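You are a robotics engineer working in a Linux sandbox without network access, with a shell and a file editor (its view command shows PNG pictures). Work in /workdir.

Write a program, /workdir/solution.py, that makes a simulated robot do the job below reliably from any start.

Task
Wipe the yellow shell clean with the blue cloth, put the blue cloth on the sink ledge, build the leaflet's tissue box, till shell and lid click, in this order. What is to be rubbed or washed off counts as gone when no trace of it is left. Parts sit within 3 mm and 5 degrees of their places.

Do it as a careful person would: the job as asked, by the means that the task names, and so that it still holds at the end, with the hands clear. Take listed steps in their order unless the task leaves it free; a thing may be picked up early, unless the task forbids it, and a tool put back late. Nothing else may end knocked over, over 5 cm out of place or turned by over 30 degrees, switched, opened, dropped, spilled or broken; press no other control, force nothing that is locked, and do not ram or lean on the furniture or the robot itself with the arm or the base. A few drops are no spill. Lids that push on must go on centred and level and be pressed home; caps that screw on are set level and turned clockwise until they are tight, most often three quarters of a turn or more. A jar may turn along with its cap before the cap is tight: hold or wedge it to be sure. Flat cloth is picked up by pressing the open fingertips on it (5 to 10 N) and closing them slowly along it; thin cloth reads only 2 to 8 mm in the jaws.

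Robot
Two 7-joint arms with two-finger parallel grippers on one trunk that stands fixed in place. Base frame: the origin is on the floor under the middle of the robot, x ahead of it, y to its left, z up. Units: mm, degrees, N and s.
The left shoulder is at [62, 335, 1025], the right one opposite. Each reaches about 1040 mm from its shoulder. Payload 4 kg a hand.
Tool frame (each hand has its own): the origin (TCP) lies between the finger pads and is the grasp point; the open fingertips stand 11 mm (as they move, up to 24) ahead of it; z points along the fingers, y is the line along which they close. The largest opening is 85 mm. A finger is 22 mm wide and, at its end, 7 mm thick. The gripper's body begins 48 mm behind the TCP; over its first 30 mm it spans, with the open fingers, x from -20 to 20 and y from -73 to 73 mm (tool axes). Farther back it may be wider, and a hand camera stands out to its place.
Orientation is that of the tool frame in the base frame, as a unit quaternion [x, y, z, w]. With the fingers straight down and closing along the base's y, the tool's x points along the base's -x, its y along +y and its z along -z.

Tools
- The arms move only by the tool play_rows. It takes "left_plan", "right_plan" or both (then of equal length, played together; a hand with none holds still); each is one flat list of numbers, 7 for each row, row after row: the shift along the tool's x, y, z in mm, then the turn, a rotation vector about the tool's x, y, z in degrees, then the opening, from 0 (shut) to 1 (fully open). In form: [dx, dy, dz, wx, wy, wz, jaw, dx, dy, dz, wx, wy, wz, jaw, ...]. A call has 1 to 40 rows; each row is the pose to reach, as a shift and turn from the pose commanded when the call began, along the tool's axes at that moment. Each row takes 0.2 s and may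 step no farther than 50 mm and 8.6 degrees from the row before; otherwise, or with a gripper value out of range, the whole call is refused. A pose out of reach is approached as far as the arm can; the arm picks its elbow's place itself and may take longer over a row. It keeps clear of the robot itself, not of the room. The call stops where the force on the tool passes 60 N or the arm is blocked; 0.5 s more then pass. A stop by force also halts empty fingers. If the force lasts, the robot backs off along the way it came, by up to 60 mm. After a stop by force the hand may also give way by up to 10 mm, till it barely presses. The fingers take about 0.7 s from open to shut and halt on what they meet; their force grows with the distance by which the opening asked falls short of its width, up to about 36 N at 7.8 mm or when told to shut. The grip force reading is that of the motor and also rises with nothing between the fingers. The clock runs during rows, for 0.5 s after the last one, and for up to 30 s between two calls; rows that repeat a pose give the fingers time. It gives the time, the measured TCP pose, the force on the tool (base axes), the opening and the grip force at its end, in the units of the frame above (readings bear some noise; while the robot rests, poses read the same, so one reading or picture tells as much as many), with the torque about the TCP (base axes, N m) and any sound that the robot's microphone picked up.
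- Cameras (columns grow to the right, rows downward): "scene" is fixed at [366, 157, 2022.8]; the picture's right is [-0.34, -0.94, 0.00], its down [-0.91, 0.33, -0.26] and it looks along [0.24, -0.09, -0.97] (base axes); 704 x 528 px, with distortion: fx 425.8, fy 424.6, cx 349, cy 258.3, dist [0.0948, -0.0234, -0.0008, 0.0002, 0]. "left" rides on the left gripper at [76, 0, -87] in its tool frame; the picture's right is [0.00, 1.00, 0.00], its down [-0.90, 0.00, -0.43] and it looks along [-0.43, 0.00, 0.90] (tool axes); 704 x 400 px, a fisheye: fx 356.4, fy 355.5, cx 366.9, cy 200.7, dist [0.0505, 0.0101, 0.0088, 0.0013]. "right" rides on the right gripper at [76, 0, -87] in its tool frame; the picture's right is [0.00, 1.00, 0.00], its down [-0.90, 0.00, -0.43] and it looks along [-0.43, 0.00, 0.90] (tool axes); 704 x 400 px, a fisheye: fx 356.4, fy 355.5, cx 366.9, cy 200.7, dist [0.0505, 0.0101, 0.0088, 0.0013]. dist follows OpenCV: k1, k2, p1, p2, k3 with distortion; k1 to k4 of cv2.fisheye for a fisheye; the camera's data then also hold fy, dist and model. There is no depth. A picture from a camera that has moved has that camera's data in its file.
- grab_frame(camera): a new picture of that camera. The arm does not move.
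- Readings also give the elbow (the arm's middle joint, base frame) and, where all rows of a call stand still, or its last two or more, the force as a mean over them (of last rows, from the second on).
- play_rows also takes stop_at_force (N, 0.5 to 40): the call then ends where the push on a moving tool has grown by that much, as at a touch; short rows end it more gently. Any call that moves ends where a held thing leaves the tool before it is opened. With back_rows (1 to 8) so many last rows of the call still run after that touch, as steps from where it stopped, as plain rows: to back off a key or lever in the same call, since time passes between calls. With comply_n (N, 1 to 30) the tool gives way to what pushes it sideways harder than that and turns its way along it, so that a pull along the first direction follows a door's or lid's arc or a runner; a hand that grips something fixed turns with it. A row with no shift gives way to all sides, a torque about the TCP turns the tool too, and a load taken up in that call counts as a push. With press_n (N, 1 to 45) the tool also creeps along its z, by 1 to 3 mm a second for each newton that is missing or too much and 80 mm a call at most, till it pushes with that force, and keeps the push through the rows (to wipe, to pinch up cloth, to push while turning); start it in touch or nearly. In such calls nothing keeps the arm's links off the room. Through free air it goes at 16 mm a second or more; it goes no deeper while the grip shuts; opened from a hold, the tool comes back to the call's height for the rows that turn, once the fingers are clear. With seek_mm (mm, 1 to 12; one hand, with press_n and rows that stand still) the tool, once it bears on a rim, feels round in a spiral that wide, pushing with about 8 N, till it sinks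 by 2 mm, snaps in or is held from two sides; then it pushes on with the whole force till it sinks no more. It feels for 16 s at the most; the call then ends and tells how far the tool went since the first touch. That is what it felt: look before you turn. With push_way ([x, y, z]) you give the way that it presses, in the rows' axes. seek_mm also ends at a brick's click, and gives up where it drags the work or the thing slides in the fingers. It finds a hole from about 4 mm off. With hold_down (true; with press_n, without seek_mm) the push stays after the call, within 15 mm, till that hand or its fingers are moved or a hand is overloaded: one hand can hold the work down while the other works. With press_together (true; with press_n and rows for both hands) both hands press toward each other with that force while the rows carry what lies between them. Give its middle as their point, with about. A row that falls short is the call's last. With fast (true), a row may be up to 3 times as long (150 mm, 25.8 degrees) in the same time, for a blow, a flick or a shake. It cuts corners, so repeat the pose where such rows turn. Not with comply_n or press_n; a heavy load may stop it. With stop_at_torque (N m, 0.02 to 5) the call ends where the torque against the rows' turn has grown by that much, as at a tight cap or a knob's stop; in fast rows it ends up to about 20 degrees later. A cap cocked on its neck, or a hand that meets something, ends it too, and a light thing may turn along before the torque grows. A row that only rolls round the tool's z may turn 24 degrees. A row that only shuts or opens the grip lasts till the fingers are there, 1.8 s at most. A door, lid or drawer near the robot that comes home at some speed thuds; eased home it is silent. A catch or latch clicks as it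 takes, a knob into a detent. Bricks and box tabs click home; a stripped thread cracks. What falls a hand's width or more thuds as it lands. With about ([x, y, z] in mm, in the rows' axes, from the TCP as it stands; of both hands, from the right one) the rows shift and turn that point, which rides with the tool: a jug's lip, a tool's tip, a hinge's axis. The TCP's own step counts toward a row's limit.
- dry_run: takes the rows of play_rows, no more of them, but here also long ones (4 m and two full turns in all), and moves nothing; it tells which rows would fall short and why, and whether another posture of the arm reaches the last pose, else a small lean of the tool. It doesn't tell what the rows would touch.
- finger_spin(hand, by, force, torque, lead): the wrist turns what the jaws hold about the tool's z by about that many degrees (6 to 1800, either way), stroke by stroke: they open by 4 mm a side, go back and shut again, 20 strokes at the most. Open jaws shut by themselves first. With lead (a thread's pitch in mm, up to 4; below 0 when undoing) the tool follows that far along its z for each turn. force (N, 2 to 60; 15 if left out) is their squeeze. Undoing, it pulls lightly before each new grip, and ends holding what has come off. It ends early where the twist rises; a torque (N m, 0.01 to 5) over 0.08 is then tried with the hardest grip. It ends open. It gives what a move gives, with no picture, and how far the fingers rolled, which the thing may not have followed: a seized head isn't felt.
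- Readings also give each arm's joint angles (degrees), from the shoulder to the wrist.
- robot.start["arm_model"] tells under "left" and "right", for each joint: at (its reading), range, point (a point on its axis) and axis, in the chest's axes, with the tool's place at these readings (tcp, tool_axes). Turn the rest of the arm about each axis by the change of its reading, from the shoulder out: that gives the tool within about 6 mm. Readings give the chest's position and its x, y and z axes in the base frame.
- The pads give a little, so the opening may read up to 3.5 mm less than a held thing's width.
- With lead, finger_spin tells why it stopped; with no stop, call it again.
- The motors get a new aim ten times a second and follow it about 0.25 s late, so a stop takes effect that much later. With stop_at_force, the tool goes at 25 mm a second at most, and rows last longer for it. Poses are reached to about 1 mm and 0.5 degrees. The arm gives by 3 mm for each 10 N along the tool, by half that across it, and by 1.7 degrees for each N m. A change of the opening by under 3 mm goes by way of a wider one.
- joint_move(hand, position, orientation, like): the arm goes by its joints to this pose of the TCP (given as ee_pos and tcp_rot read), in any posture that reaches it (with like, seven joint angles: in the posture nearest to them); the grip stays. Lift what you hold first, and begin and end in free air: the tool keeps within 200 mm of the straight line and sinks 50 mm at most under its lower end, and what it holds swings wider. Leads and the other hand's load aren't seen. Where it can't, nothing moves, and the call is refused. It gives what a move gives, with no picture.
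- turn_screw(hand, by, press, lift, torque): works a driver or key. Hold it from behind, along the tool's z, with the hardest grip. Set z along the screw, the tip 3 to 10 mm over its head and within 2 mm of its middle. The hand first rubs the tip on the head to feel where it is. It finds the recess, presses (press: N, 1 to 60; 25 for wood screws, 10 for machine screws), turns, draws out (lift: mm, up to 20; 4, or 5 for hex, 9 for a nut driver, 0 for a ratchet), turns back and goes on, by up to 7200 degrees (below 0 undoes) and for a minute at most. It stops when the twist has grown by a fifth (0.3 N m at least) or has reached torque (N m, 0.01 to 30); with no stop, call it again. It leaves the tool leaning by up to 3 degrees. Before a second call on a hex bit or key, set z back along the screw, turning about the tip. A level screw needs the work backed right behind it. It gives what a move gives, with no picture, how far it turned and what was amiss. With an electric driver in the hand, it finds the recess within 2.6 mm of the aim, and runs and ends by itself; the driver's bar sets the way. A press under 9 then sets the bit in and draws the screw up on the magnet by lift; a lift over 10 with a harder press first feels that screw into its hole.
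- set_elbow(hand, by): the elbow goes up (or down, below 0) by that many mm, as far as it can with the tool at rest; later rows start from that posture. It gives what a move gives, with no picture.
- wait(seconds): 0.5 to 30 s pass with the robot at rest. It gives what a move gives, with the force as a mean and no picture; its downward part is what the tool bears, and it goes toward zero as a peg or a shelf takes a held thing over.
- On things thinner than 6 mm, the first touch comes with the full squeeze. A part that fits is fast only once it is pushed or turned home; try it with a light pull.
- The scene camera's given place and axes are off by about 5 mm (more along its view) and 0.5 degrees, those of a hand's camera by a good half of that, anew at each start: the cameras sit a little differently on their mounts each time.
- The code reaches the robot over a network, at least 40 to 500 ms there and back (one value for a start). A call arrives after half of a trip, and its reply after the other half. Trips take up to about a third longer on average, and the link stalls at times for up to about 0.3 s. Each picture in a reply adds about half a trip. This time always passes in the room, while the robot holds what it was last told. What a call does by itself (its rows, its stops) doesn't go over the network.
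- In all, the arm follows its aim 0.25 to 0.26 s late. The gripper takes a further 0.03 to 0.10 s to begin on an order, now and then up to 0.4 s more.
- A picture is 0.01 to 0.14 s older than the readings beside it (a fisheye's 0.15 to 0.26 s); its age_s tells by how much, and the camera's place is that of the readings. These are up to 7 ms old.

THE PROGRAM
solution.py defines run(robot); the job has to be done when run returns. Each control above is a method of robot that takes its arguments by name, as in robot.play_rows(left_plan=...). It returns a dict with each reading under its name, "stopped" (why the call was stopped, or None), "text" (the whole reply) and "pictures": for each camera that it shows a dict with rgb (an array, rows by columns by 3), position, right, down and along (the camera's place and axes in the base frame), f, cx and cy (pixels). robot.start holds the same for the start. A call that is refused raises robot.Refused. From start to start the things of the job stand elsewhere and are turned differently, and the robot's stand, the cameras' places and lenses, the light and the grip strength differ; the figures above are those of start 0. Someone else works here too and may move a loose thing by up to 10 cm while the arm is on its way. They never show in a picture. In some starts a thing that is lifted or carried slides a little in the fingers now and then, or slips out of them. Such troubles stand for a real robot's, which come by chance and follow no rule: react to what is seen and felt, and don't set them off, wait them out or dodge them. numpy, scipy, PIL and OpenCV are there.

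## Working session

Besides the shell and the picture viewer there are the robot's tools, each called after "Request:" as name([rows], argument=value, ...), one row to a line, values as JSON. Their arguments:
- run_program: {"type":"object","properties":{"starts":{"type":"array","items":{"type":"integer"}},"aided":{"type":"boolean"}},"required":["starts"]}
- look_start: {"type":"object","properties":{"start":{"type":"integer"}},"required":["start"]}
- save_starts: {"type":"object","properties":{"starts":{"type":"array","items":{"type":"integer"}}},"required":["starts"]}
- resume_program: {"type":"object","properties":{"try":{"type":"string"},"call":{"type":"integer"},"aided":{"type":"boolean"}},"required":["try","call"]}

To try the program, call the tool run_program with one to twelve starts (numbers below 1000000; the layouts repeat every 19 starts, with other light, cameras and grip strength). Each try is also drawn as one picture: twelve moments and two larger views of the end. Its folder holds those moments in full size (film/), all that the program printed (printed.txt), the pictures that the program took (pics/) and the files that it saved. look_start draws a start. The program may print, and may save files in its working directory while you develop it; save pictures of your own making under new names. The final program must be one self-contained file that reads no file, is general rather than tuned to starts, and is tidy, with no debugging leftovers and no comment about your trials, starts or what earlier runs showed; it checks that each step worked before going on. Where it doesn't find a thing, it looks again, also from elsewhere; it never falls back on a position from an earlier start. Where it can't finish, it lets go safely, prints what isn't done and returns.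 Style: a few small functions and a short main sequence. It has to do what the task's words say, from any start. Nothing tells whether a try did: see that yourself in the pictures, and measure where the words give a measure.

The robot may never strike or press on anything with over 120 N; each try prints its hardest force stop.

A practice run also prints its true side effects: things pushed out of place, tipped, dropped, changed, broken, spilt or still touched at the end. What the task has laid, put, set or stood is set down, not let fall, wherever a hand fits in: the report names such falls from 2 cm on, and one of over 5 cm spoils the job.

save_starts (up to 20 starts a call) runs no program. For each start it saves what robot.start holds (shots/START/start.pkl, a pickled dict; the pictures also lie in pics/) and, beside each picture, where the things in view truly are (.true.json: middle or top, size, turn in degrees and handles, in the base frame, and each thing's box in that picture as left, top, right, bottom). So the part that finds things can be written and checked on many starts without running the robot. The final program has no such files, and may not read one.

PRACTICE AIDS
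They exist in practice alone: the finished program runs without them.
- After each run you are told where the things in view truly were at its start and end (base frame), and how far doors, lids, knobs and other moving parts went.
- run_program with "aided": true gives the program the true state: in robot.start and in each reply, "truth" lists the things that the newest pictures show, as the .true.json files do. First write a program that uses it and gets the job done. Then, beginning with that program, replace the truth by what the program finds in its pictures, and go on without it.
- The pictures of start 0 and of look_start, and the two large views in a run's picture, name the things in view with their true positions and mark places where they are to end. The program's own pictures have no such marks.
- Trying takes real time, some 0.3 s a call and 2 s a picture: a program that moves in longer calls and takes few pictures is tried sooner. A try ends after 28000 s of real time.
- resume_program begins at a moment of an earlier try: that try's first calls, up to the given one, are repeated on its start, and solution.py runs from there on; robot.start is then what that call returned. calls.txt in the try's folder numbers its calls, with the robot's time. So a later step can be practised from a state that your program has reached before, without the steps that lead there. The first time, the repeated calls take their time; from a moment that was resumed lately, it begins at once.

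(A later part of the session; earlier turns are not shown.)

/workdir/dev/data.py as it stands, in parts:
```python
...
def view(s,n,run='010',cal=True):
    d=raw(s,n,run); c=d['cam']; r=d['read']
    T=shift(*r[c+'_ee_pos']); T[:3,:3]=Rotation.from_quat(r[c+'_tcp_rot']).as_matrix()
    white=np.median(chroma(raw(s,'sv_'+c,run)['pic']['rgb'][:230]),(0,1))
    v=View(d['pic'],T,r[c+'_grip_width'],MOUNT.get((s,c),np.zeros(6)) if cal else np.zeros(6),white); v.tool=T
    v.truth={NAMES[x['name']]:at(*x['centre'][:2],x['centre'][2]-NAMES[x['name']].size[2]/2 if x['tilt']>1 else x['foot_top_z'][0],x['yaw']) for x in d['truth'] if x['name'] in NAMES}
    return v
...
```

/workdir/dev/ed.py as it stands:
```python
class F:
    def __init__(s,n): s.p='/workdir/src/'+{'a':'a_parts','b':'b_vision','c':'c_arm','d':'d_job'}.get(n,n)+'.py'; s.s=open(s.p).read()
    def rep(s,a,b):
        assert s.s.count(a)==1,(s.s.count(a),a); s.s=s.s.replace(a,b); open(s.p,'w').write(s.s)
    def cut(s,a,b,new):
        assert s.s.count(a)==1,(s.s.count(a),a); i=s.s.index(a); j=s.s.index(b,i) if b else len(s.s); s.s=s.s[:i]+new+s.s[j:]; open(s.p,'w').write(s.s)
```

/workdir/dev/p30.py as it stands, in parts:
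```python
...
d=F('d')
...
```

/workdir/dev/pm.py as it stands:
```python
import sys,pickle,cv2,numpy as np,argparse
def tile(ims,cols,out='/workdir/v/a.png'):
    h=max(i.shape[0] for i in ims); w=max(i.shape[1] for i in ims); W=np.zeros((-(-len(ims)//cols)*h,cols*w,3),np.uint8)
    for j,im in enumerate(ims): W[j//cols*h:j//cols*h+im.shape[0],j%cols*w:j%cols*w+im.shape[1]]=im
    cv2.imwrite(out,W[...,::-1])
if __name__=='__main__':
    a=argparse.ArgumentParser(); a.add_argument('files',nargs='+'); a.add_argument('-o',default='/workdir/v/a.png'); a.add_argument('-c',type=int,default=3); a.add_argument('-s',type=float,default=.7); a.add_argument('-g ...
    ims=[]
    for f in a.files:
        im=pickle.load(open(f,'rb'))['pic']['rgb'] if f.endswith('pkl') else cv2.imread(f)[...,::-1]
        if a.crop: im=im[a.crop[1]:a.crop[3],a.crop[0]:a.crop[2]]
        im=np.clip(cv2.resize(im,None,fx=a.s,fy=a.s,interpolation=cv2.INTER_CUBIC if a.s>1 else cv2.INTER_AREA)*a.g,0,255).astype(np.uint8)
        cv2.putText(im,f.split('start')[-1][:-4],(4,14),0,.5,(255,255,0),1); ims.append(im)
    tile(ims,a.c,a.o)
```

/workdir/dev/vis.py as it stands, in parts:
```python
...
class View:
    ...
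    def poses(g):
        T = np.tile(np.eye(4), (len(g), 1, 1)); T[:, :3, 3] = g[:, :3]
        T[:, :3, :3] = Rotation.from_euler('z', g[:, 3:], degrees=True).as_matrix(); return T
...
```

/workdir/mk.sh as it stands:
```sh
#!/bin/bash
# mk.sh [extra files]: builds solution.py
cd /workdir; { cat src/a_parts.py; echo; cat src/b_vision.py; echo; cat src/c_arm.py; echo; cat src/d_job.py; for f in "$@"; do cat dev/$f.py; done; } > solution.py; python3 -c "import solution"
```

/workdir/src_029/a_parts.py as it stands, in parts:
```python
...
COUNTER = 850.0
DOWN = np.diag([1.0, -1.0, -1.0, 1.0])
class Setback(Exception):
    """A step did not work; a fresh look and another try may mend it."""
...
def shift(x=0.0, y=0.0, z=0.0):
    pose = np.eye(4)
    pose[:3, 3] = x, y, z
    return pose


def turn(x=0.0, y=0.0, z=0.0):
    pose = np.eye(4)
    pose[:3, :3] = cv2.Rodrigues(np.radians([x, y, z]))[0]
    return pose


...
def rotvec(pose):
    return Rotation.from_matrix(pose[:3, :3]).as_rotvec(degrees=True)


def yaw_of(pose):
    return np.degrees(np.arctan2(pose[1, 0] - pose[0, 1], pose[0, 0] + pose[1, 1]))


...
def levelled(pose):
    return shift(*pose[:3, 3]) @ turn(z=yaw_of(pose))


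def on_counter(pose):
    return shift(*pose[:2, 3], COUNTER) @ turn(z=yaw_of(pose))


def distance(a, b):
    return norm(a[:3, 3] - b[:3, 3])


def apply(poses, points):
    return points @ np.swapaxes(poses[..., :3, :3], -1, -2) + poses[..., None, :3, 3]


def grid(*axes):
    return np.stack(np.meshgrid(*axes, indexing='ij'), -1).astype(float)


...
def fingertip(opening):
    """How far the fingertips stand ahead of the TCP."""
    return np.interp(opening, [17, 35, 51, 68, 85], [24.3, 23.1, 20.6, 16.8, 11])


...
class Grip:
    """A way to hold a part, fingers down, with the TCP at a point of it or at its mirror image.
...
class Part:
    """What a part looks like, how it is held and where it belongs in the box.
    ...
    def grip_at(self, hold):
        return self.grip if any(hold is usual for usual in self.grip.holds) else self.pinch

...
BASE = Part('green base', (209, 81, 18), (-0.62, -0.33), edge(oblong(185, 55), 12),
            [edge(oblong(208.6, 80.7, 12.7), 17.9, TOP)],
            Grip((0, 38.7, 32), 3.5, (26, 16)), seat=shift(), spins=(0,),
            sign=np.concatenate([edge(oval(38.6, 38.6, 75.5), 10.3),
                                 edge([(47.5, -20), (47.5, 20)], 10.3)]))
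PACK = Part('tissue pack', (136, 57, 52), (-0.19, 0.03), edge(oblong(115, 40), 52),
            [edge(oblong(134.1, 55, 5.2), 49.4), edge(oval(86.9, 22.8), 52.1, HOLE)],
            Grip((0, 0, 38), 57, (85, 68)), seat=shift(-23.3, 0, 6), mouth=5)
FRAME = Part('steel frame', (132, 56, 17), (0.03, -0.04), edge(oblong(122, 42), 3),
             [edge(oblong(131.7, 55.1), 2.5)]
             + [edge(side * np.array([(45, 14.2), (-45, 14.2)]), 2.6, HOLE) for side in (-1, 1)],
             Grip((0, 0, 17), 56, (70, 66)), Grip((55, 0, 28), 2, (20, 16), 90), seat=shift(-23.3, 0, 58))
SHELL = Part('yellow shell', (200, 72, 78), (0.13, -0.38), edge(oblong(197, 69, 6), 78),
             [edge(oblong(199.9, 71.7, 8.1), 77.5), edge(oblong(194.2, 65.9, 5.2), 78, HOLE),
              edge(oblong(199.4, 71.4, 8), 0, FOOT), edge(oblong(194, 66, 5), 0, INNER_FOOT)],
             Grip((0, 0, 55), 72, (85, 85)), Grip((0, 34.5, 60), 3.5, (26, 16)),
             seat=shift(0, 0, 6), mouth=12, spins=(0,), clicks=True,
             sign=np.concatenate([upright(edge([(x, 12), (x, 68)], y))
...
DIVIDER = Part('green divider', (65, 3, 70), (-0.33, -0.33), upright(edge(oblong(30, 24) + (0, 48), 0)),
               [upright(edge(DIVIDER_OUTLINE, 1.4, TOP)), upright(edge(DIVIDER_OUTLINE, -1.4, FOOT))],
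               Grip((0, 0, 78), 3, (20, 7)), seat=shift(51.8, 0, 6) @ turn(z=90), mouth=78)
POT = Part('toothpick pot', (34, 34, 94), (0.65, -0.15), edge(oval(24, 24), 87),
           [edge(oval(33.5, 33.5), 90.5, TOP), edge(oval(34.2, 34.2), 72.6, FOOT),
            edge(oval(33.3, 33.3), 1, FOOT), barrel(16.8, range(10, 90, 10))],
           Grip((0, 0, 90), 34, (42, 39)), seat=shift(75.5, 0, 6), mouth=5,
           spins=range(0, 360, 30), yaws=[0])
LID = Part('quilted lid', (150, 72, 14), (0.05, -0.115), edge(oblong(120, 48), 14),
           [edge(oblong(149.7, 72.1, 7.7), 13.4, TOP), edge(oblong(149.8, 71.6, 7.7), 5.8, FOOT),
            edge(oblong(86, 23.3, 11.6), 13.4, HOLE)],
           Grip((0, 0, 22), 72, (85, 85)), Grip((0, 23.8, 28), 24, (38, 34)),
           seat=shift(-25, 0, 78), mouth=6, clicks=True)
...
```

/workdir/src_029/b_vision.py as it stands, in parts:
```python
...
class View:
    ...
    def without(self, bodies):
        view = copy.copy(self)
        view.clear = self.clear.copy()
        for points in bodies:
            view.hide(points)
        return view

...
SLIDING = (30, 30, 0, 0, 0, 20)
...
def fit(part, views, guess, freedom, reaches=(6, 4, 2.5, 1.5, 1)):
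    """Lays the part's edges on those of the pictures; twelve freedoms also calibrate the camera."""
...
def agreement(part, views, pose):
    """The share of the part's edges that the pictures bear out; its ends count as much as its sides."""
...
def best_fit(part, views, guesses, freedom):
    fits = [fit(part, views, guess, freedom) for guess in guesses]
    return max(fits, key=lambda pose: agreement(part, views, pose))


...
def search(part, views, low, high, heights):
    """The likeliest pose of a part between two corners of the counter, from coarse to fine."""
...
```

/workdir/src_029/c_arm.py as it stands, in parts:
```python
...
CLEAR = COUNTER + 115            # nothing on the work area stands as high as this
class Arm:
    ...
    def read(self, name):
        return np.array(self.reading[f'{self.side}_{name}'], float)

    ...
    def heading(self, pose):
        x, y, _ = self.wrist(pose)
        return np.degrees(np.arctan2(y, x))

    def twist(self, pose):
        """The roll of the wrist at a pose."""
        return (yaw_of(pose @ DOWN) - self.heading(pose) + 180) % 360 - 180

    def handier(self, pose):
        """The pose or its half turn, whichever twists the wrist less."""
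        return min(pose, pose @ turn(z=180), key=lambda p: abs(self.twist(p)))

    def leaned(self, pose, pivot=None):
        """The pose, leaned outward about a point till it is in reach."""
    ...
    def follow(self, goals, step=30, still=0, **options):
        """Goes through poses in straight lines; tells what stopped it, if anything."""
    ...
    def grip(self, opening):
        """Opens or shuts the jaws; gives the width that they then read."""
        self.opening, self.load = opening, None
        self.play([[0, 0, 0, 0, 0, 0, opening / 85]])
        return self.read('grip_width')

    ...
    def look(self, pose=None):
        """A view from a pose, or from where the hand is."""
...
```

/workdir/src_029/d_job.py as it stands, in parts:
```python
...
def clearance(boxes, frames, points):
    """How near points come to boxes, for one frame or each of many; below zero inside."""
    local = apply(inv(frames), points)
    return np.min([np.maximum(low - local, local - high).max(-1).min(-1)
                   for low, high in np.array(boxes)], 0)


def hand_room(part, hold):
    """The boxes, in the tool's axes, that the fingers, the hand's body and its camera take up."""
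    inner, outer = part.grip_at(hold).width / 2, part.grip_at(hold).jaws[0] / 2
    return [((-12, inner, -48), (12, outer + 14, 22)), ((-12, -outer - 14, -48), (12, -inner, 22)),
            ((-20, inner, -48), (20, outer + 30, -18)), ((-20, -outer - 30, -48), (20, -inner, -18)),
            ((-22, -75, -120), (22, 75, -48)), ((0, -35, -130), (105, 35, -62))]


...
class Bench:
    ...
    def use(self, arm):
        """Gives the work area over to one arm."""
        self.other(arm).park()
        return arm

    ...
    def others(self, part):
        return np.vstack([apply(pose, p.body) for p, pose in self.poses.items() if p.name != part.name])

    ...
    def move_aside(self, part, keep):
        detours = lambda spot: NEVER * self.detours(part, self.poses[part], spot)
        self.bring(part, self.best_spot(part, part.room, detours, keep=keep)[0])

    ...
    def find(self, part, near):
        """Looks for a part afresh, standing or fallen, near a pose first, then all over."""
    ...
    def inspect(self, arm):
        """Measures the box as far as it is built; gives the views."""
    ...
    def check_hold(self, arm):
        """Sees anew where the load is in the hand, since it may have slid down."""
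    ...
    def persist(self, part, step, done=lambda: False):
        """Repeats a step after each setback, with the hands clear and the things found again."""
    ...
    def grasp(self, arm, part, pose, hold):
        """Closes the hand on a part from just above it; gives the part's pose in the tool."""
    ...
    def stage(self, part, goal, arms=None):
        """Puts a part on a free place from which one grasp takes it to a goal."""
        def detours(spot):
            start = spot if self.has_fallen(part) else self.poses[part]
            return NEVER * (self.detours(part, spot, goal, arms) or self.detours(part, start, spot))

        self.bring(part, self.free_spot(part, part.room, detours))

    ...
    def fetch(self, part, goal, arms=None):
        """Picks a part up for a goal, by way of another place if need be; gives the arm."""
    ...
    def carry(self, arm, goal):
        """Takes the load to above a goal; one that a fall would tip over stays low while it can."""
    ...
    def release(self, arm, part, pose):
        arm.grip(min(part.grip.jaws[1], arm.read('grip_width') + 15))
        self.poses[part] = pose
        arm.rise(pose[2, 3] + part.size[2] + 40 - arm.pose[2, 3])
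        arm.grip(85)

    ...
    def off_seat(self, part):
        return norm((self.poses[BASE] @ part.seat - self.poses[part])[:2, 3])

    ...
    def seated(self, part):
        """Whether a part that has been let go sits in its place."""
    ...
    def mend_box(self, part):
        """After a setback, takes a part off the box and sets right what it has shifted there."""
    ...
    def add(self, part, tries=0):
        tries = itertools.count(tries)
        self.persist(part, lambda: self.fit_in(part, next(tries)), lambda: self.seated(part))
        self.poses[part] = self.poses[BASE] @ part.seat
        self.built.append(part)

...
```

View /workdir/v/a.png

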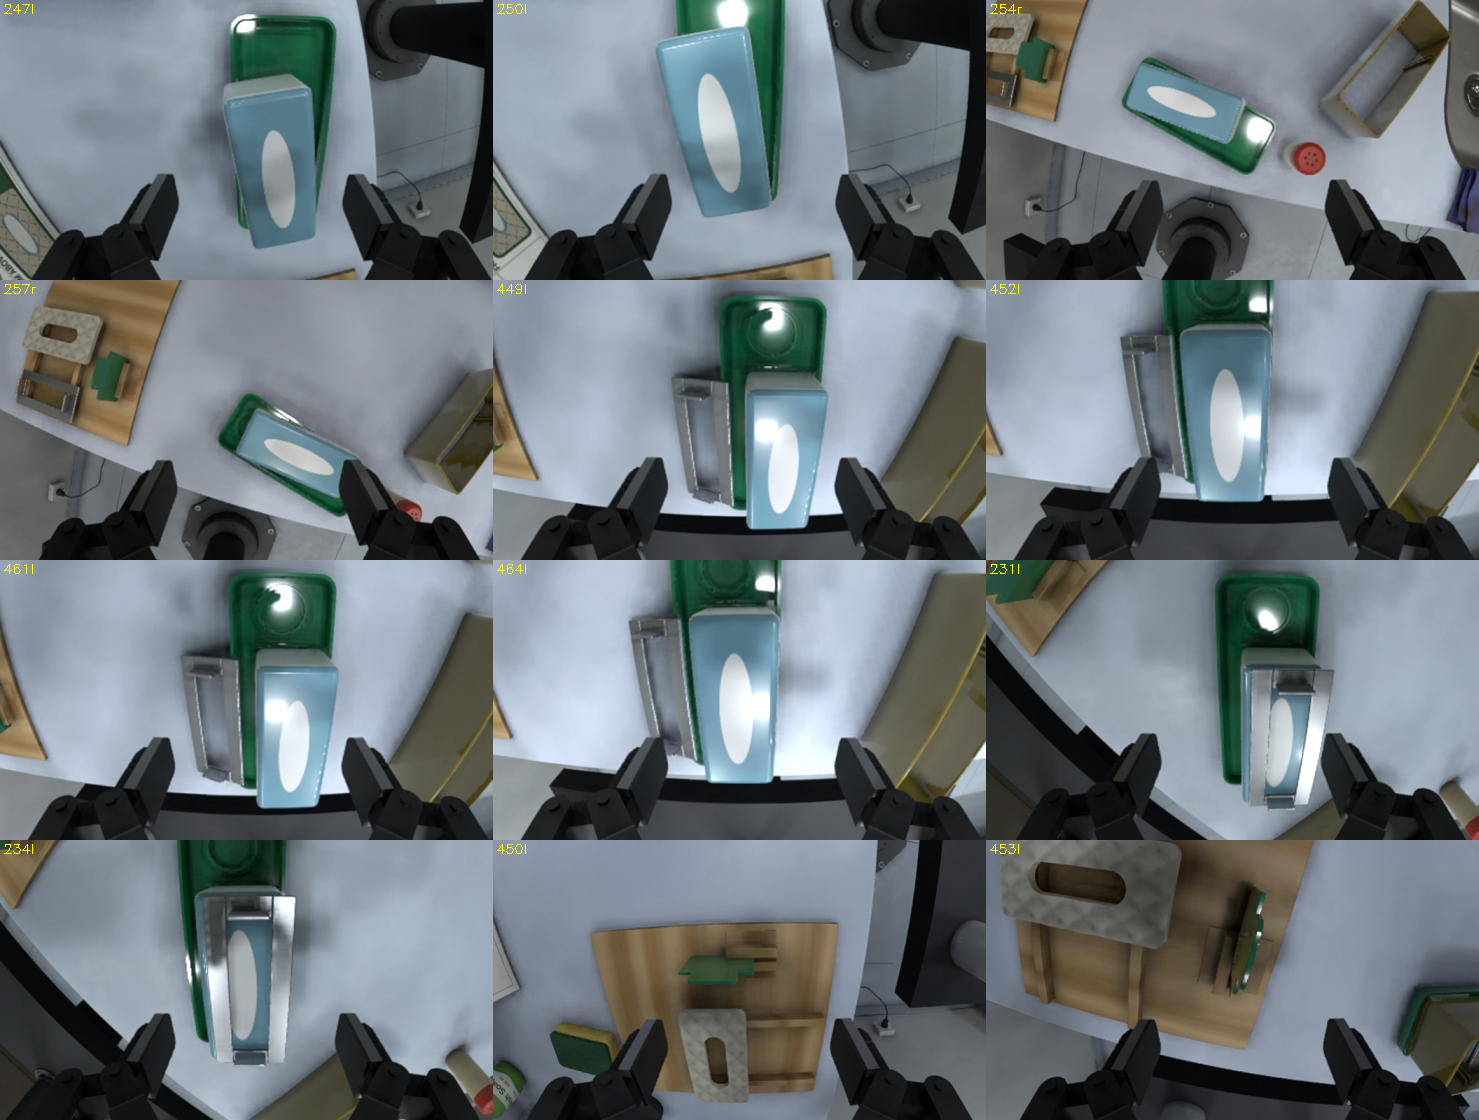

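```bash
cd /workdir; cat > dev/slips.py <<'E'
import glob,re,sys,collections
C=collections.Counter()
for f in sorted(glob.glob('/workdir/runs/*/log.txt')):
    run=f.split('/')[-2]
    if run[:3]<sys.argv[1]: continue
    L=open(f).read().splitlines()
    for i,l in enumerate(L):
        if 'slipped' in l and '!!' in l and not any('LANDED' in x or 'FLIPPED' in x for x in L[i-2:i]):
            g=next((x for x in L[i::-1] if '= grasp' in x or 'take_cloth' in x),'')
            loc=next((x for x in L[i::-1] if '= locate' in x),'')
            if ' w 0.0' in g: continue
            part='cloth' if 'cloth' in g else loc.split('locate')[1].split()[0]
            ctx=next((x for x in L[i::-1] if re.search('fit_in|bring|present',x)),'')
            ctx=re.search('fit_in|bring|present',ctx).group(0)
            nxt=next((x for x in L[i:] if '= spot '+part.strip('_') in x or 'seated True' in x),'')
            C[part]+=1
            print(run,part,ctx,'dt %.0f'%(float(l.split()[0])-float(g.split()[0])),'|',re.sub(r'\s+',' ',nxt.split('=')[-1])[:75], 'GIVEUP' if any('GiveUp' in x for x in L[i:]) else '')
print(C)
E
python3 dev/slips.py 012
```

```text
014_start9 pack fit_in dt 4 |  spot pack True err [-0.3 0.5 0.1] yaw 0.4 tilt 0.0/0 ag 0.96 
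014_start9 frame fit_in dt 4 |  spot frame True err [ 0.6 -0.9 0.5] yaw 0.4 tilt 0.0/0 ag 0.91 
014_start9 frame fit_in dt 33 |  spot frame True err [-0.2 -0.3 -0.3] yaw 0.5 tilt 0.0/0 ag 0.88 
015_start20 pot fit_in dt 4 |  spot pot True err [ 0.1 -0.1 1.3] yaw 0.0 tilt 0.0/0 ag 0.8 
015_start30 frame fit_in dt 6 |  spot frame False ag 0.43 GIVEUP
015_start30 pot bring dt 5 |  spot pot False ag 0.42 GIVEUP
017_start22 divider fit_in dt 6 |  spot divider 1 err [ 56.5 -170.3 852.7] yaw 9.4 tilt 0.0/41 ag [0.5] 
017_start24 divider fit_in dt 8 |  spot divider 1 err [ 34.8 -37.3 13. ] yaw 1.4 tilt 0.0/68 ag [0.5] 
017_start27 divider fit_in dt 10 |  spot divider 1 err [16.1 27.8 28.1] yaw -4.0 tilt 0.0/94 ag [0.56] 
017_start28 divider fit_in dt 8 |  spot divider 1 err [-186.8 -133.1 9. ] yaw 46.0 tilt 7.4/110 ag [0.48] 
018_start22 divider fit_in dt 6 |  spot divider 1 err [-1.1 -2.1 -1.7] yaw 0.1 tilt 4.7/4 ag [0.56] 
018_start22 pot fit_in dt 5 |  spot pot_ 1 derr [-0.9 -1.7 1.1] (581,-62,851|-127) tilt 0.0/90 ag [0.86] 
018_start24 divider fit_in dt 5 |  spot divider 0 ag [0.42] GIVEUP
018_start28 divider fit_in dt 6 |  spot divider 0 ag [0.51] GIVEUP
019_start22 divider fit_in dt 6 |  spot divider 0 ag [0.55] 
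019_start25 divider fit_in dt 5 |  spot divider 1 err [-0.2 -4. -0. ] yaw 0.2 tilt 5.4/4 ag [0.42] 
019_start25 pot fit_in dt 5 |  spot pot 1 err [-0.9 0.1 0.5] yaw 0.0 tilt 0.0/0 ag [0.3] 
019_start27 divider fit_in dt 7 |  spot divider_ 1 derr [-0.3 0.1 0.5] (494,238,881|88) tilt 11.4/77 ag [0.9] 
020_start21 base bring dt 4 |  spot base True err [ 0.2 0.6 -0.2] yaw -0.4 tilt 0.0/0 ag [0.97] GIVEUP
020_start21 divider fit_in dt 6 |  spot divider 0 ag [0.48] GIVEUP
020_start22 divider fit_in dt 7 |  spot divider_ 1 derr [-0.6 -0.3 -0.5] (461,338,880|90) tilt 9.8/78 ag [0.9 
020_start25 divider fit_in dt 6 |  spot divider 1 err [-0.6 -1.2 -0.1] yaw 0.1 tilt 0.0/0 ag [0.66] 
020_start25 pot fit_in dt 6 |  spot pot_ 1 derr [-0.1 0.4 2.1] (633,-261,852|122) tilt 0.0/90 ag [0.88] 
020_start27 divider fit_in dt 7 |  spot divider_ 1 derr [ 0.1 0.4 -0.2] (496,237,880|88) tilt 10.0/77 ag [0.8 GIVEUP
020_start27 divider_ fit_in dt 6 |  spot divider_ 0 ag [0.38] GIVEUP
021_start36 frame fit_in dt 4 |  spot frame 1 err [-0.1 -0. -0.7] yaw 0.1 tilt 0.0/1 ag [0.95] 
021_start36 divider fit_in dt 2 |  spot divider 0 ag [0.79] 
021_start38 shell bring dt 6 |  spot shell 1 err [ 0. -0.8 0.6] yaw 0.3 tilt 0.0/0 ag [0.89] 
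021_start38 lid fit_in dt 20 |  seated True ag 0.76 true off seat [0. 0. 1.] yaw 0 tilt 0 
022_start34 divider fit_in dt 2 |  spot divider 1 err [-0.2 0.2 -0.2] yaw 0.1 tilt 0.0/0 ag [0.82] 
025_start105 base bring dt 6 |  spot base True err [0.2 0.2 0.2] yaw -0.6 tilt 0.0/0 ag [0.97] 
026_start101 lid bring dt 2 |  spot lid 1 err [0.3 1. 0.2] yaw -0.5 tilt 10.2/12 ag [0.91] GIVEUP
026_start104 frame fit_in dt 5 |  spot frame 1 err [0.4 0.6 0.7] yaw 0.1 tilt 0.0/0 ag [0.9] GIVEUP
026_start104 frame fit_in dt 9 |  spot frame 1 err [-0.6 0.1 -1. ] yaw 0.0 tilt 0.0/0 ag [0.87] GIVEUP
026_start104 lid bring dt 8 |  spot lid 1 err [ 0. -1.4 0.2] yaw 0.6 tilt 17.6/18 ag [0.92] GIVEUP
026_start107 frame fit_in dt 6 |  spot frame 1 err [-2.1 1.2 -0.1] yaw -0.2 tilt 13.0/13 ag [0.96] 
026_start107 frame fit_in dt 5 |  spot frame 1 err [-0.4 -2. -0.6] yaw -0.1 tilt 10.5/11 ag [0.95] 
027_start11 frame fit_in dt 6 |  spot frame 1 err [-0. -0.4 -1. ] yaw 0.1 tilt 0.0/0 ag [0.88] 
027_start11 shell fit_in dt 4 |  spot shell 1 err [-0.2 0. 0.1] yaw -0.4 tilt 0.0/0 ag [0.85] 
027_start11 lid fit_in dt 4 |  spot lid 1 err [-0.9 -0.3 -4.9] yaw 0.3 tilt 0.0/180 ag [0.9] 
027_start16 frame bring dt 5 |  spot frame 1 err [ 0.1 -0. 2.2] yaw -0.0 tilt 0.0/0 ag [0.83] 
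027_start16 lid fit_in dt 6 |  spot lid 1 err [-0.1 -0.5 -6.4] yaw 0.1 tilt 0.0/180 ag [0.84] 
027_start16 lid bring dt 6 |  spot lid 1 err [-0.5 0.1 0.7] yaw 0.4 tilt 0.0/0 ag [0.94] 
027_start7 pack fit_in dt 4 |  spot pack 1 err [ 0.3 -0.2 1.2] yaw 0.4 tilt 0.0/0 ag [0.95] 
027_start7 frame bring dt 4 |  spot frame 1 err [-0.5 0.2 1.1] yaw 0.0 tilt 0.0/0 ag [0.86] 
027_start7 lid fit_in dt 4 |  spot lid 1 err [ 0. -1.7 1.6] yaw 0.4 tilt 11.9/13 ag [0.96] 
027_start7 lid bring dt 16 |  seated True ag 0.74 true off seat [ 0.3 -0. 1. ] yaw 0 tilt 0 
027_start9 base bring dt 4 |  spot base True err [-0.2 0.3 0.5] yaw 0.4 tilt 0.0/0 ag [0.93] 
028_start15 frame fit_in dt 3 |  spot frame 1 err [ 0.1 -1.2 -0.2] yaw 0.5 tilt 0.0/0 ag [0.96] 
028_start15 frame_ bring dt 7 |  spot frame 1 err [-0.3 0.2 14.6] yaw 0.5 tilt 8.7/171 ag [0.87] 
029_start113 shell fit_in dt 4 |  spot shell 1 at (624,-170,850|-4) ag [0.88] 
029_start113 lid fit_in dt 12 |  spot lid 1 at (642,15,932|-17) ag [0.88] 
029_start114 pack fit_in dt 6 |  GIVEUP
029_start117 frame fit_in dt 9 |  spot frame 1 at (345,279,854|169) ag [0.89] GIVEUP
029_start117 frame_ bring dt 23 |  spot frame 1 at (595,125,850|106) ag [0.83] GIVEUP
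029_start117 divider fit_in dt 2 |  spot divider_ 1 at (693,448,877|-11) ag [0.75] GIVEUP
029_start120 pack fit_in dt 4 |  spot pack 1 at (820,339,859|88) ag [0.96] 
029_start122 frame fit_in dt 14 |  seated True ag 0.56  
029_start123 shell bring dt 5 |  spot shell True at (479,-134,851|-54) ag [0.86] GIVEUP
029_start123 shell bring dt 5 |  spot shell True at (460,-155,850|-21) ag [0.87] GIVEUP
029_start123 pack fit_in dt 7 |  spot pack 1 at (446,20,856|0) ag [0.84] GIVEUP
029_start123 frame fit_in dt 10 |  spot frame 1 at (443,83,859|1) ag [0.9] GIVEUP
Counter({'divider': 17, 'frame': 15, 'lid': 9, 'pack': 5, 'pot': 5, 'shell': 5, 'base': 3, 'frame_': 2, 'divider_': 1})
```

```bash
cd /workdir; grep -h "slipped" runs/024*/printed.txt runs/029*/printed.txt | sort | uniq -c; grep -h "~SLID" runs/01[4-9]*/log.txt runs/02*/log.txt | grep -v "w 0\.[0-9]" | sed 's/.*~SLID//; s/tcp.*//; s/  */ /g' | sort | awk '{printf "%s;", $0} END{print ""}' | cut -c1-3500
```

```text
      1 green divider: it slipped out of the fingers; trying again
      2 quilted lid: it slipped out of the fingers; trying again
      5 steel frame: it slipped out of the fingers; trying again
      3 tissue pack: it slipped out of the fingers; trying again
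      3 yellow shell: it slipped out of the fingers; trying again
 base [ 0.7 -0.2 -2.7] tilt 0 ; base [-0. 1.1 6.5] tilt 6 ; base [-0.1 -1.7 -4. ] tilt 0 ; base [-0.1 1. -2.4] tilt 0 ; base [-0.5 -0.4 4.8] tilt 4 ; base [-0.9 -0.2 3.4] tilt 2 ; base [0. 0.3 6. ] tilt 4 ; base [0.4 0.2 3.7] tilt 2 ; divider [-0.1 0.1 3.7] tilt 0 ; divider [-0.2 0.4 5.4] tilt 0 ; divider [-0.9 0.4 17.6] tilt 1 ; frame [ -39.4 -157.6 140. ] tilt 13 ; frame [ -7.9 -47.8 134.9] tilt 25 ; frame [ 1. -1.5 87.3] tilt 0 ; frame [ 13.1 -53.8 145.2] tilt 180 ; frame [-32.8 12.6 115.1] tilt 29 ; frame [-33.2 -36.8 135.6] tilt 25 ; frame [-57. 39.9 135.3] tilt 17 ; lid [ -2.1 -132.7 113.7] tilt 176 ; lid [ 0.5 -0.3 4.8] tilt 0 ; lid [ 0.6 -2.2 6.3] tilt 176 ; lid [ 0.9 -1.1 6.6] tilt 22 ; lid [ 15.7 -22.1 110. ] tilt 12 ; lid [ 2.8 -7.2 67.1] tilt 0 ; lid [ 4.5 -7.9 71.6] tilt 12 ; lid [-0.2 0.3 -2.6] tilt 5 ; lid [-0.4 0.2 3.1] tilt 179 ; lid [-0.5 0.3 3.6] tilt 180 ; lid [-0.5 1.2 7.2] tilt 179 ; lid [-1. 6.4 69.3] tilt 19 ; lid [-1.7 -0. 68.1] tilt 0 ; lid [0.1 0. 2.7] tilt 0 ; lid [0.6 0.7 2.3] tilt 180 ; pack [ 0.5 -0.1 5.9] tilt 2 ; pack [-0. -0.8 4.3] tilt 3 ; pack [-0. 0.4 5.1] tilt 0 ; pack [-0.2 0.6 16.9] tilt 1 ; pack [-0.4 0.5 13.6] tilt 5 ; pot [ 3.7 -0.5 1. ] tilt 7 ; pot [ 4.8 -0.4 0.5] tilt 6 ; pot [ 67.3 5.5 181.3] tilt 90 ; pot [-0.1 -0. 4.2] tilt 1 ; pot [-4.5 -0.4 0.1] tilt 16 ; pot [-4.5 0.6 -0.6] tilt 18 ; pot [-4.6 -0.4 -1. ] tilt 17 ; pot [-4.6 0.5 -0.5] tilt 20 ; pot [0.4 0.5 3. ] tilt 0 ; pot [2.9 0.2 1.2] tilt 9 ; pot [3. 0.1 0.4] tilt 7 ; shell [ 0.1 0.3 27.1] tilt 0 ; shell [ 0.2 -0.1 2.9] tilt 0 ; shell [ 0.2 -0.8 2.4] tilt 6 ; shell [ 0.3 -0.3 4.4] tilt 6 ; shell [ 0.5 -0.3 2.6] tilt 0 ; shell [ 0.5 0. 19.7] tilt 1 ; shell [-0.1 0.2 10. ] tilt 1 ; shell [-0.1 0.4 28. ]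 tilt 0 ; shell [-0.1 0.6 2.5] tilt 1 ; shell [-0.2 -0.6 7.1] tilt 2 ; shell [-0.3 0.1 2.8] tilt 0 ; shell [-0.4 -0.1 5.3] tilt 6 ; shell [-0.4 0.1 3.7] tilt 0 ; shell [-0.4 0.3 3.2] tilt 0 ; shell [0.1 0.8 4.1] tilt 0 ; shell [0.4 0.2 4.3] tilt 0 ; shell [0.4 0.6 3.7] tilt 0 ;
```

```bash
cd /workdir; f=runs/029_start120/log.txt; grep -n "in the way" -B14 -A10 $f | cut -d- -f2- | grep -v "= press\|let_go" | cut -c1-130; echo; sed -n '/fit_in pack 0/,/fit_in frame/p' $f | grep -v "= press\|let_go\|mend" | cut -c1-120; grep -A14 "fit_in lid 0" runs/029_start113/log.txt | cut -c1-120 | tail -10
```

```text
 275.4 #131  rub (657,-124,850|-45) arr215
 286.1 #134    = feel touch (607,-176,901|45) short 20.2 F [-1.  -2.6  1. ]
 321.8 #142  lay_cloth
 332.4 #145    = feel touch (591,-615,894|-0) short 11.6 F [-0.4 -0.8  2. ]
 340.8 #151   = find_cloth (591,-569,858|-30) true None
 357.9 #163   = marks spin 0 n 0 
 365.5 #166   = find_cloth (592,-567,858|-29) true None
 365.5 #166  place_base
 365.5 #166   move_aside shell [[[[-112 -48 -300] [112 48 300]] [[-55 -82 30] [90 82 300]]] (597,40,850|-90)]
 365.5 #166    bring shell (672,-125,850|180)
 382.7 #172      = locate shell at (661,-121,850|-45) ag [0.93, 0.9]
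 396.6 #180      = grasp R w 71.9 lean 0
 405.2 #184      = check_hold at (673,-125,978|-180) ag 0.88
 411.4 #185      = feel touch (671,-125,939|0) short 0.4 F [ 0.4 -0.7  0.3]
46: 411.4 #185     !! Setback bring something is in the way w [85.3, 71.9]
 418.2 #188     = check_hold at (660,-121,976|-45) ag 0.48
 424.3 #190     = feel touch (662,-121,939|135) short 46.5 F [-1.2  0.8  0.3]
 427.5 #193   find shell (661,-121,850|-45)
 437.2 #199     = spot shell True at (661,-121,850|-45) ag [0.83]
 437.2 #199   move_aside shell [[[[-112 -48 -300] [112 48 300]] [[-55 -82 30] [90 82 300]]] (597,40,850|-90)]
 437.2 #199    bring shell (672,-125,850|180)
 449.6 #205      = locate shell at (662,-120,850|-45) ag [0.92, 0.88]
 470.6 #218      = grasp R w 72.2 lean 0
 479.1 #222      = check_hold at (673,-125,975|-180) ag 0.9

 548.4 #255  fit_in pack 0
 555.7 #261    = inspect L at (597,41,850|-90) ag 0.97
 566.9 #267    = locate pack at (810,340,859|90) ag [0.94, 0.94]
 578.1 #274    = grasp L w 61.3 lean 10
 581.9 #276      ~stop stopped in row 7 (left hand): the held thing left the tool; the commanded pose is now the measure
 581.9 #276   !! Setback insert it slipped out of the fingers w [0.0, 85.1]
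 586.2 #279   = seated False ag 0.94 
 586.2 #279  find pack (796,320,850|0)
 594.3 #285    = spot pack 1 at (820,339,859|88) ag [0.96]
 594.3 #285  fit_in pack 1
 604.7 #291    = inspect L at (597,42,850|-90) ag 0.97
 615.9 #297    = locate pack at (820,340,859|88) ag [0.94, 0.94]
 631.6 #307    = grasp L w 62.9 lean 12
 641.2 #311    = check_hold at (596,65,978|-90) ag 0.43
 653.3 #317    = feel touch (597,65,901|-90) short 10.5 F [-0.6  0.8  0.4]
 655.9 #320    = check_hold at (597,65,872|-90) ag 0.49
 658.6 #322    = feel touch (598,63,901|-90) short 10.5 F [0.  0.  0.8]
 661.2 #325    = check_hold at (597,63,871|-90) ag 0.45
 664.2 #327    = feel touch (597,66,901|-90) short 10.9 F [-0.1 -0.2  0.5]
 666.8 #330    = check_hold at (597,66,871|-90) ag 0.47
 678.6 #338    = feel touch (598,65,901|-90) short 10.6 F [-0.2  0.4  0.5]
 681.2 #341    = check_hold at (598,65,872|-90) ag 0.47
 684.0 #343    = feel touch (596,65,901|-90) short 10.4 F [ 0.5 -0.5  0.3]
 686.6 #346    = check_hold at (596,65,871|-90) ag 0.44
 689.3 #348    = feel touch (598,62,900|-90) short 10.1 F [-0.2  0.1 -0.2]
 691.9 #351    = check_hold at (598,62,871|-90) ag 0.48
 694.6 #353    = feel touch (596,67,902|-90) short 12.3 F [0.3 0.1 0.7]
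 697.2 #356    = check_hold at (595,69,869|-90) ag 0.59
 709.4 #364    = feel touch (600,67,899|-89) short 4.8 F [0.  0.4 1.9]
 709.4 #364    = insert ok
 719.8 #373    = inspect L at (597,40,850|-90) ag 0.64
 719.8 #373    = seated False ag 0.59 
 719.8 #373   !! Setback fit_in it is not in its place w [85.0, 85.1]
 727.0 #379   = inspect L at (597,40,850|-89) ag 0.66
 727.0 #379   = seated False ag 0.59 
 727.0 #379  find shell (672,-125,850|180)
 741.0 #386    = spot shell 1 at (673,-125,850|180) ag [0.83]
 741.0 #386  find pot (665,-356,850|-1)
 753.1 #392    = spot pot 1 at (665,-356,850|3) ag [0.31]
 753.1 #392  find pack (597,65,856|-90)
 771.5 #399    = spot pack 1 at (600,67,859|91) ag [0.81]
 771.5 #399  fit_in pack 2
 781.4 #405    = inspect L at (597,40,850|-89) ag 0.67
 792.3 #411   !! Setback locate it is not where it was w [85.0, 85.0]
 799.3 #417   = inspect L at (597,40,850|-89) ag 0.65
 799.3 #417   = seated False ag 0.58 
 799.3 #417  find pack (600,67,859|-89)
 808.4 #423    = spot pack 1 at (600,67,859|91) ag [0.87]
 808.4 #423  fit_in pack 3
 818.2 #429    = inspect L at (597,40,850|-89) ag 0.67
 829.0 #435   !! Setback locate it is not where it was w [85.0, 85.0]
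 836.0 #441   = inspect L at (597,40,850|-89) ag 0.65
 836.0 #441   = seated False ag 0.58 
 836.0 #441  find shell (673,-125,850|180)
 849.3 #448    = spot shell 1 at (673,-125,850|180) ag [0.87]
 849.3 #448  find pot (665,-356,850|3)
 860.1 #454    = spot pot 1 at (665,-356,851|-12) ag [0.28]
 860.1 #454  find pack (600,67,859|-89)
 879.2 #461    = spot pack 1 at (600,67,860|91) ag [0.87]
 879.2 #461  fit_in pack 4
 889.2 #467    = inspect L at (597,40,850|-89) ag 0.65
 900.0 #473    = locate pack at (599,66,859|-90) ag [0.79, 0.53]
 915.7 #483    = grasp L w 57.3 lean 0
 920.7 #487    = check_hold at (597,64,977|-90) ag 0.9
 937.8 #496    = feel touch (597,63,895|-89) short 3.6 F [0.9 0.1 0.4]
 937.8 #496    = insert ok
 948.1 #505    = inspect L at (597,40,850|-89) ag 0.62
 948.1 #505    = seated True ag 0.96 
 948.1 #505  fit_in frame 0
 871.0 #472      ~stop stopped in row 3 (left hand): the held thing left the tool; the commanded pose is now the measure
 871.0 #472   !! Setback feel it slipped out of the fingers w [0.2, 85.0]
 871.0 #472  let_go
 875.1 #475   = seated False ag 0.7 
 875.1 #475  find lid (641,11,850|0)
 882.2 #481    = spot lid 1 at (642,15,932|-17) ag [0.88]
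 882.2 #481  fit_in lid 1
 882.2 #481   mend_box lid
 882.2 #481    stage lid (641,11,928|164)
 882.2 #481     bring lid (632,167,850|165)
```

```bash
cd /workdir/dev; cat > p31.py <<'E'
from ed import F
a=F('a'); c=F('c'); d=F('d')
a.rep("""             Grip((0, 0, 17), 56, (70, 66)), Grip((55, 0, 28), 2, (20, 16), 90), seat=shift(-23.3, 0, 58))""",
"""             Grip((0, 0, 11), 56, (70, 66)), Grip((55, 0, 28), 2, (20, 16), 90),
             seat=shift(-23.3, 0, 58), mouth=6)""")
a.rep("""        self.twin = Part(self.name, self.size, self.colour, self.patch + rise, [self.edges + rise], grip, pinch)
""","""        self.twin = Part(self.name, self.size, self.colour, self.patch + rise, [self.edges + rise],
                         grip, pinch)
""")
c.cut("    def travel(self, goal","    def settle",'''    def route(self, goal, height):
        """Poses up to a height, across and down to a goal, rolling the wrist the way that it can go."""
        def numbers(pose):
            yaw = self.heading(pose) + self.twist(pose)
            return np.r_[pose[:3, 3], rotvec(pose @ DOWN @ turn(z=-yaw))[:2], yaw]

        start, end = numbers(self.pose), numbers(goal)
        corners = [start, *(np.r_[n[:2], max(n[2], height), n[3:]] for n in (start, end)), end]
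        path = [start]
        for a, b in zip(corners, corners[1:]):
            count = int(np.ceil(max(norm((b - a)[:3]) / 29, norm((b - a)[3:]) / 7.5)))
            path += [*np.linspace(a, b, count + 1)[1:]]
        return np.array([shift(*n[:3]) @ turn(*n[3:5]) @ turn(z=n[5]) @ DOWN for n in path])

    def take(self, route):
        path = [self.leaned(pose) for pose in route]
        if self.follow(path) or distance(self.pose, route[-1]) > 25:
            raise Setback('the arm did not get there')

    def travel(self, goal, height=CLEAR + 25):
        self.take(self.route(goal, height))

''')
d.rep("""    def others(self, part):
        return np.vstack([apply(pose, p.body) for p, pose in self.poses.items() if p.name != part.name])
""","""    def others(self, *parts):
        \"\"\"Points all over the parts other than these.\"\"\"
        names = [part.name for part in parts]
        return np.vstack([apply(pose, p.body) for p, pose in self.poses.items() if p.name not in names])

    def inside(self, bodies):
        \"\"\"Whether a body, or each of many, lies within the work area.\"\"\"
        return ((bodies[..., :2] > self.low + 12) & (bodies[..., :2] < self.high)).all((-1, -2))
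""")
d.rep("""        inside = ((bodies[..., :2] > self.low + 12) & (bodies[..., :2] < self.high)).all((1, 2))
        usable = inside & (clearance""","""        usable = self.inside(bodies) & (clearance""")
d.rep("""            if twist < 140 and stretch < -3:
                room = clearance(hand_room(part, hold), np.array([pick, place]), self.others(part))
                askew = abs((inv(pose) @ pick)[2, 1]) * 100
""","""            askew = abs((inv(pose) @ pick)[2, 1]) * 100
            crooked = askew > 7 and part in (PACK, SHELL) and goal[2, 3] > COUNTER + 3
            if twist < 140 and stretch < -3 and not crooked:
                room = clearance(hand_room(part, hold), np.array([pick, place]), self.others(part))
""")
d.rep("""            in_holder = shape is DIVIDER and self.homes
            near, reach = (self.homes[DIVIDER][:2, 3], 10) if in_holder else (middle, span)
""","""            near, reach = middle, span
            if shape is DIVIDER and self.homes:
                near, reach = self.homes[DIVIDER][:2, 3], abs(self.homes[DIVIDER][:2, :2]) @ (45, 10)
""")
d.rep("""        over = levelled(guess) @ turn(z=yaw_of(hold @ DOWN) + 90) @ shift(z=max(part.size[2] + 85, height + 25))
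""","""        over = levelled(guess) @ turn(z=yaw_of(hold @ DOWN) + 90)
        over = over @ shift(z=max(part.size[2] + 85, height + 25))
""")
d.cut("    def inspect(self, arm):","    def check_hold",'''    def inspect(self, arm):
        """Measures the box as far as it is built; gives the views."""
        anchor = SHELL if SHELL in self.built else BASE
        within = (BASE, PACK, FRAME, SHELL, DIVIDER) if anchor is SHELL else (BASE,)
        for _ in range(3):
            guess = self.poses[anchor]
            top = arm.handier(guess @ shift(z=anchor.size[2]) @ DOWN)
            views = [self.use(arm).look(arm.leaned(top @ shift(x, y, -105), top))
                     for x, y in ((20, -18), (-15, 18))]
            cover = [apply(pose, part.body) for part, pose in self.poses.items()
                     if part not in within and distance(pose, guess) < 160]
            bare = [view.without(cover) for view in views]
            pose = best_fit(anchor, bare, [guess @ shift(x) for x in range(-18, 19, 6)], SLIDING)
            found = agreement(anchor, bare, pose) > 0.55
            if not found:
                self.find(anchor, guess)
                pose = min(self.poses[anchor], self.poses[anchor] @ turn(z=180),
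                           key=lambda either: abs(yaw_of(inv(guess) @ either)))
            self.poses.update({part: on_counter(pose) @ part.seat for part in self.built})
            if found:
                return views
        raise Setback('the box is not to be made out')

''')
d.rep("""        goal = arm.leaned(pose @ hold)
        arm.grip(part.grip_at(hold).jaws[0])
        above = goal @ shift(z=(part.size[2] + 32 - hold[2, 3]) / hold[2, 2])
""","""        grip, goal = part.grip_at(hold), arm.leaned(pose @ hold)
        above = goal @ shift(z=(part.size[2] + 32 - hold[2, 3]) / hold[2, 2])
        goal = shift(z=max(COUNTER + fingertip(grip.width) - 2.5 - goal[2, 3], 0)) @ goal
        arm.grip(grip.jaws[0])
""")
d.rep("""        width = part.grip_at(hold).width
        if not max(width - 2.5, 1) < arm.grip(0) < width + 2.5 + 40 * askew:
            self.misses = [pose] if part.grip_at(hold) is FRAME.pinch else []
""","""        if not max(grip.width - 2.5, 1) < arm.grip(0) < grip.width + 2.5 + 40 * askew:
            self.misses = [pose] if grip is FRAME.pinch and arm.read('grip_width') < 1 else []
""")
d.rep("""            if other in (SHELL, POT) and other not in self.built and part.name != POT.name:
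                self.persist(other, lambda: self.move_aside(other, (part.room, pose)))
                return True
""","""            if other in (SHELL, POT) and other not in self.built and part.name != POT.name:
                self.persist(other, lambda: self.move_aside(other, (part.room, pose)))
                return True
            if other is SHELL and SHELL in self.built and self.beside_box(pose):
                return self.slide_box()

    def beside_box(self, pose):
        return clearance([(-BASE.size / 2, BASE.size / 2)], self.poses[BASE], on_counter(pose)[None, :3, 3]) > 5

    def slide_box(self):
        \"\"\"Slides the box by its shell away from what lies beside it; tells whether it could.\"\"\"
        box, things = self.poses[BASE], self.others(*self.built)
        steps = grid(range(-90, 91, 15), range(-90, 91, 15)).reshape(-1, 2)
        rooms = [clearance(BASE.room, np.array([shift(*step * s) @ box for s in (0, 0.3, 0.6, 1)]), things)
                 for step in steps]
        for step, room in sorted(zip(steps, rooms), key=lambda way: norm(way[0]) / 5 - min(way[1][-1], 50)):
            goal = shift(*step) @ box
            if room.argmin() or room[-1] < room[0] + 15 or not self.inside(apply(goal, BASE.body)):
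                continue
            plan = self.plan(SHELL, self.poses[SHELL], goal @ SHELL.seat)
            if plan and all(self.plan(part, self.homes[part], goal @ part.seat) for part in (LID,)):
                arm, _, hold = plan
                self.inspect(arm)
                arm.travel(shift(z=55) @ self.poses[SHELL] @ hold)
                self.grasp(arm, SHELL, self.poses[SHELL], hold)
                arm.follow([shift(*step) @ arm.pose], 8)
                self.poses.update({part: shift(*step) @ self.poses[part] for part in self.built})
                self.release(arm, SHELL, self.poses[SHELL])
                return True
""")
d.rep("            if goal[2, 3] > COUNTER + 3 and self.built:\n","            if goal[2, 3] > COUNTER + 3 and part.tipping is None:\n")
d.cut("    def carry(self, arm, goal):","    def set_down",'''    def carry(self, arm, goal):
        """Takes the load to above a goal, no higher than the things along the way call for."""
        part, place = arm.load, goal @ inv(arm.held)
        route = self.use(arm).route(shift(z=arm.pose[2, 3] - place[2, 3]) @ place, 0)
        lifts = np.array([shift(z=z) for z in range(0, 160, 6)])
        tools, things = lifts[:, None] @ route, self.others(part)
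        hull = part.size * (0.5, 0.5, 0)
        room = np.min([clearance([(-hull, hull + (0, 0, 300))], tools @ arm.held, things),
                       clearance(hand_room(part, part.grip.holds[0]), tools, things) + 5,
                       apply(tools @ arm.held, part.body)[..., 2].min(-1) - COUNTER - 8], 0)
        need = maximum_filter1d((room < 25).cumprod(0).sum(0).clip(max=len(lifts) - 1), 3)
        arch = np.minimum(np.maximum.accumulate(need), np.maximum.accumulate(need[::-1])[::-1])
        arm.take(lifts[arch] @ route)
        self.check_hold(arm)

''')
a.rep("from scipy.spatial","from scipy.ndimage import maximum_filter1d\nfrom scipy.spatial")
d.rep("{DIVIDER: 40, FRAME: 8, SHELL: 4.5, LID: 4.5}","{DIVIDER: 40, FRAME: 11, SHELL: 4.5, LID: 4.5}")
d.rep("        pose = fit(part, views, seat, SLIDING)\n","        guesses = [seat @ shift(x, y) for x in (0, -7, 7) for y in (0, -7, 7)]\n        pose = best_fit(part, views, guesses, SLIDING)\n")
d.cut("    def mend_box(self, part):","        arm = self.fetch(part, self.poses[BASE] @ part.seat)",'''    def mend_box(self, part, again):
        """After a setback, takes a part off the box and sets right what it has shifted there."""
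        on_box = self.off_seat(part) < 110 and self.poses[part][2, 3] > COUNTER + 4
        if part in (FRAME, SHELL, LID) and on_box:
            self.stage(part, self.poses[BASE] @ part.seat)
        below = self.built[-1]
        if below in (PACK, FRAME) and (part is SHELL and again % 3 == 0 or not self.seated(below)):
            self.built.pop()
            self.find(below, self.poses[below])
            self.add(below, 1)

    def fit_in(self, part, again):
        if again:
            self.mend_box(part, again)
''')
d.rep("""        self.persist(part, lambda: self.fit_in(part, next(tries)), lambda: self.seated(part))
""","""        self.persist(part, lambda: self.fit_in(part, next(tries)),
                     lambda: part not in (PACK, FRAME) and self.seated(part))
""")
E
python3 p31.py; cd ..; ./mk.sh; cat dev/lib.py | head -50
```

```text
import pickle,os,glob,sys,time
exec(compile(open('/workdir/src/a_parts.py').read()+open('/workdir/src/b_vision.py').read(),'ab','exec'))
from pm import tile
np.set_printoptions(suppress=True,linewidth=200)
NAMES={'green box base':BASE,'slim tissue pack':PACK,'steel press frame':FRAME,'yellow shell':SHELL,'green divider':DIVIDER,'toothpick pot':POT,'quilted lid':LID}
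SHORT={p.name.split()[-1]:p for p in PARTS}
def true_pose(x):
    p=NAMES[x['name']]; return shift(*x['centre'][:2],x['centre'][2]-p.size[2]/2 if x['tilt']>0 else x['foot_top_z'][0])@turn(z=x['yaw']+90*(p is DIVIDER))
def diff(T,G,sym=180):
    D=inv(G)@T; return np.r_[D[:3,3],np.degrees(np.arcsin(D[:2,2])),(yaw_of(D)+sym/2)%sym-sym/2]
def draw(v,part,T,scale=2,crop=True,gain=1.3,edges=None):
    im=cv2.resize(np.clip(v.rgb*gain*(.6+.4*v.clear[...,None]),0,255).astype(np.uint8),None,fx=scale,fy=scale,interpolation=cv2.INTER_CUBIC)
    px,n,sh=v.trace(part.edges if edges is None else edges,T)
    for p in px[sh]: cv2.circle(im,(int(((p.real+.5)*scale-.5)*16),int(((p.imag+.5)*scale-.5)*16)),12,(255,0,255),-1,cv2.LINE_AA,4)
    if crop and sh.any():
        p=px[sh]*scale; im=im[max(int(p.imag.min())-20,0):int(p.imag.max())+20,max(int(p.real.min())-20,0):int(p.real.max())+20]
    return im
S10=[0,1,3,6,8,9,12,13,15,16]; NOM=shift(76,0,-87)@turn(y=-25.5)@turn(z=90); M10=pickle.load(open('/workdir/dev/mounts.pkl','rb')); _C={}
def raw10(s,n): return pickle.load(open(f'/workdir/runs/010_start{s}/{n}.pkl','rb'))
def view10(s,n):
    d=raw10(s,n); c=d['cam']; r=d['read']
    T=shift(*r[c+'_ee_pos']); T[:3,:3]=Rotation.from_quat(r[c+'_tcp_rot']).as_matrix()
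    if (s,c) not in _C:
        C=_C[s,c]=Camera(d['pic'],T); C.mount=NOM@nudge(M10[s,c]); C.white=np.median(chroma(raw10(s,'sv_'+c)['pic']['rgb'][:230]),(0,1))
    v=View(d['pic'],_C[s,c],T,r[c+'_grip_width']); v.things={x['name']:x for x in d['truth']}
    v.truth={NAMES[x['name']]:true_pose(x) for x in d['truth'] if x['name'] in NAMES}
    return v
import json
BYNAME={p.name:p for p in PARTS}; BYNAME.update({p.name+'_':p.twin for p in (POT,DIVIDER)})
def run_views(run):
    """{call number: View} of a harness run, e.g. '013_start7'"""
    out={}; D='/workdir/runs/'+run; M=pickle.load(open(D+'/views.pkl','rb')); F=sorted(f for f in glob.glob(D+'/pics/*.png') if not os.path.basename(f).startswith('000') and 'scene' not in f)
    F.sort(key=lambda f:int(os.path.basename(f).split('_')[0]))
    assert len(F)==len(M),(len(F),len(M))
    class Lazy(dict):
        def __getitem__(s,n):
            m,f=dict.__getitem__(s,n); pic=json.load(open(f[:-3]+'json')); pic['rgb']=cv2.imread(f)[...,::-1]
            C=Camera(pic,m['tool']); C.given=C.mount; C.mount=m['mount']; C.white=m['white']; v=View(pic,C,m['tool'],m['opening']); v.n=n; v.side=m['side']; v.raw=pic['rgb']
            v.things=m['truth']; v.truth={NAMES[k]:true_pose(x) for k,x in m['truth'].items() if k in NAMES}; v.poses={BYNAME[k]:T for k,T in m['poses'].items()}; return v
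    return Lazy({m['n']:(m,f) for m,f in zip(M,F)})
def label(im,t):
    im=np.ascontiguousarray(im); cv2.putText(im,str(t),(3,13),0,.45,(255,255,0),1); return im
def small(v,s=.5,g=1.2): return label(np.clip(cv2.resize(v.raw,None,fx=s,fy=s,interpolation=cv2.INTER_AREA)*g,0,255).astype(np.uint8),'%d%s'%(v.n,v.side[0]))
```

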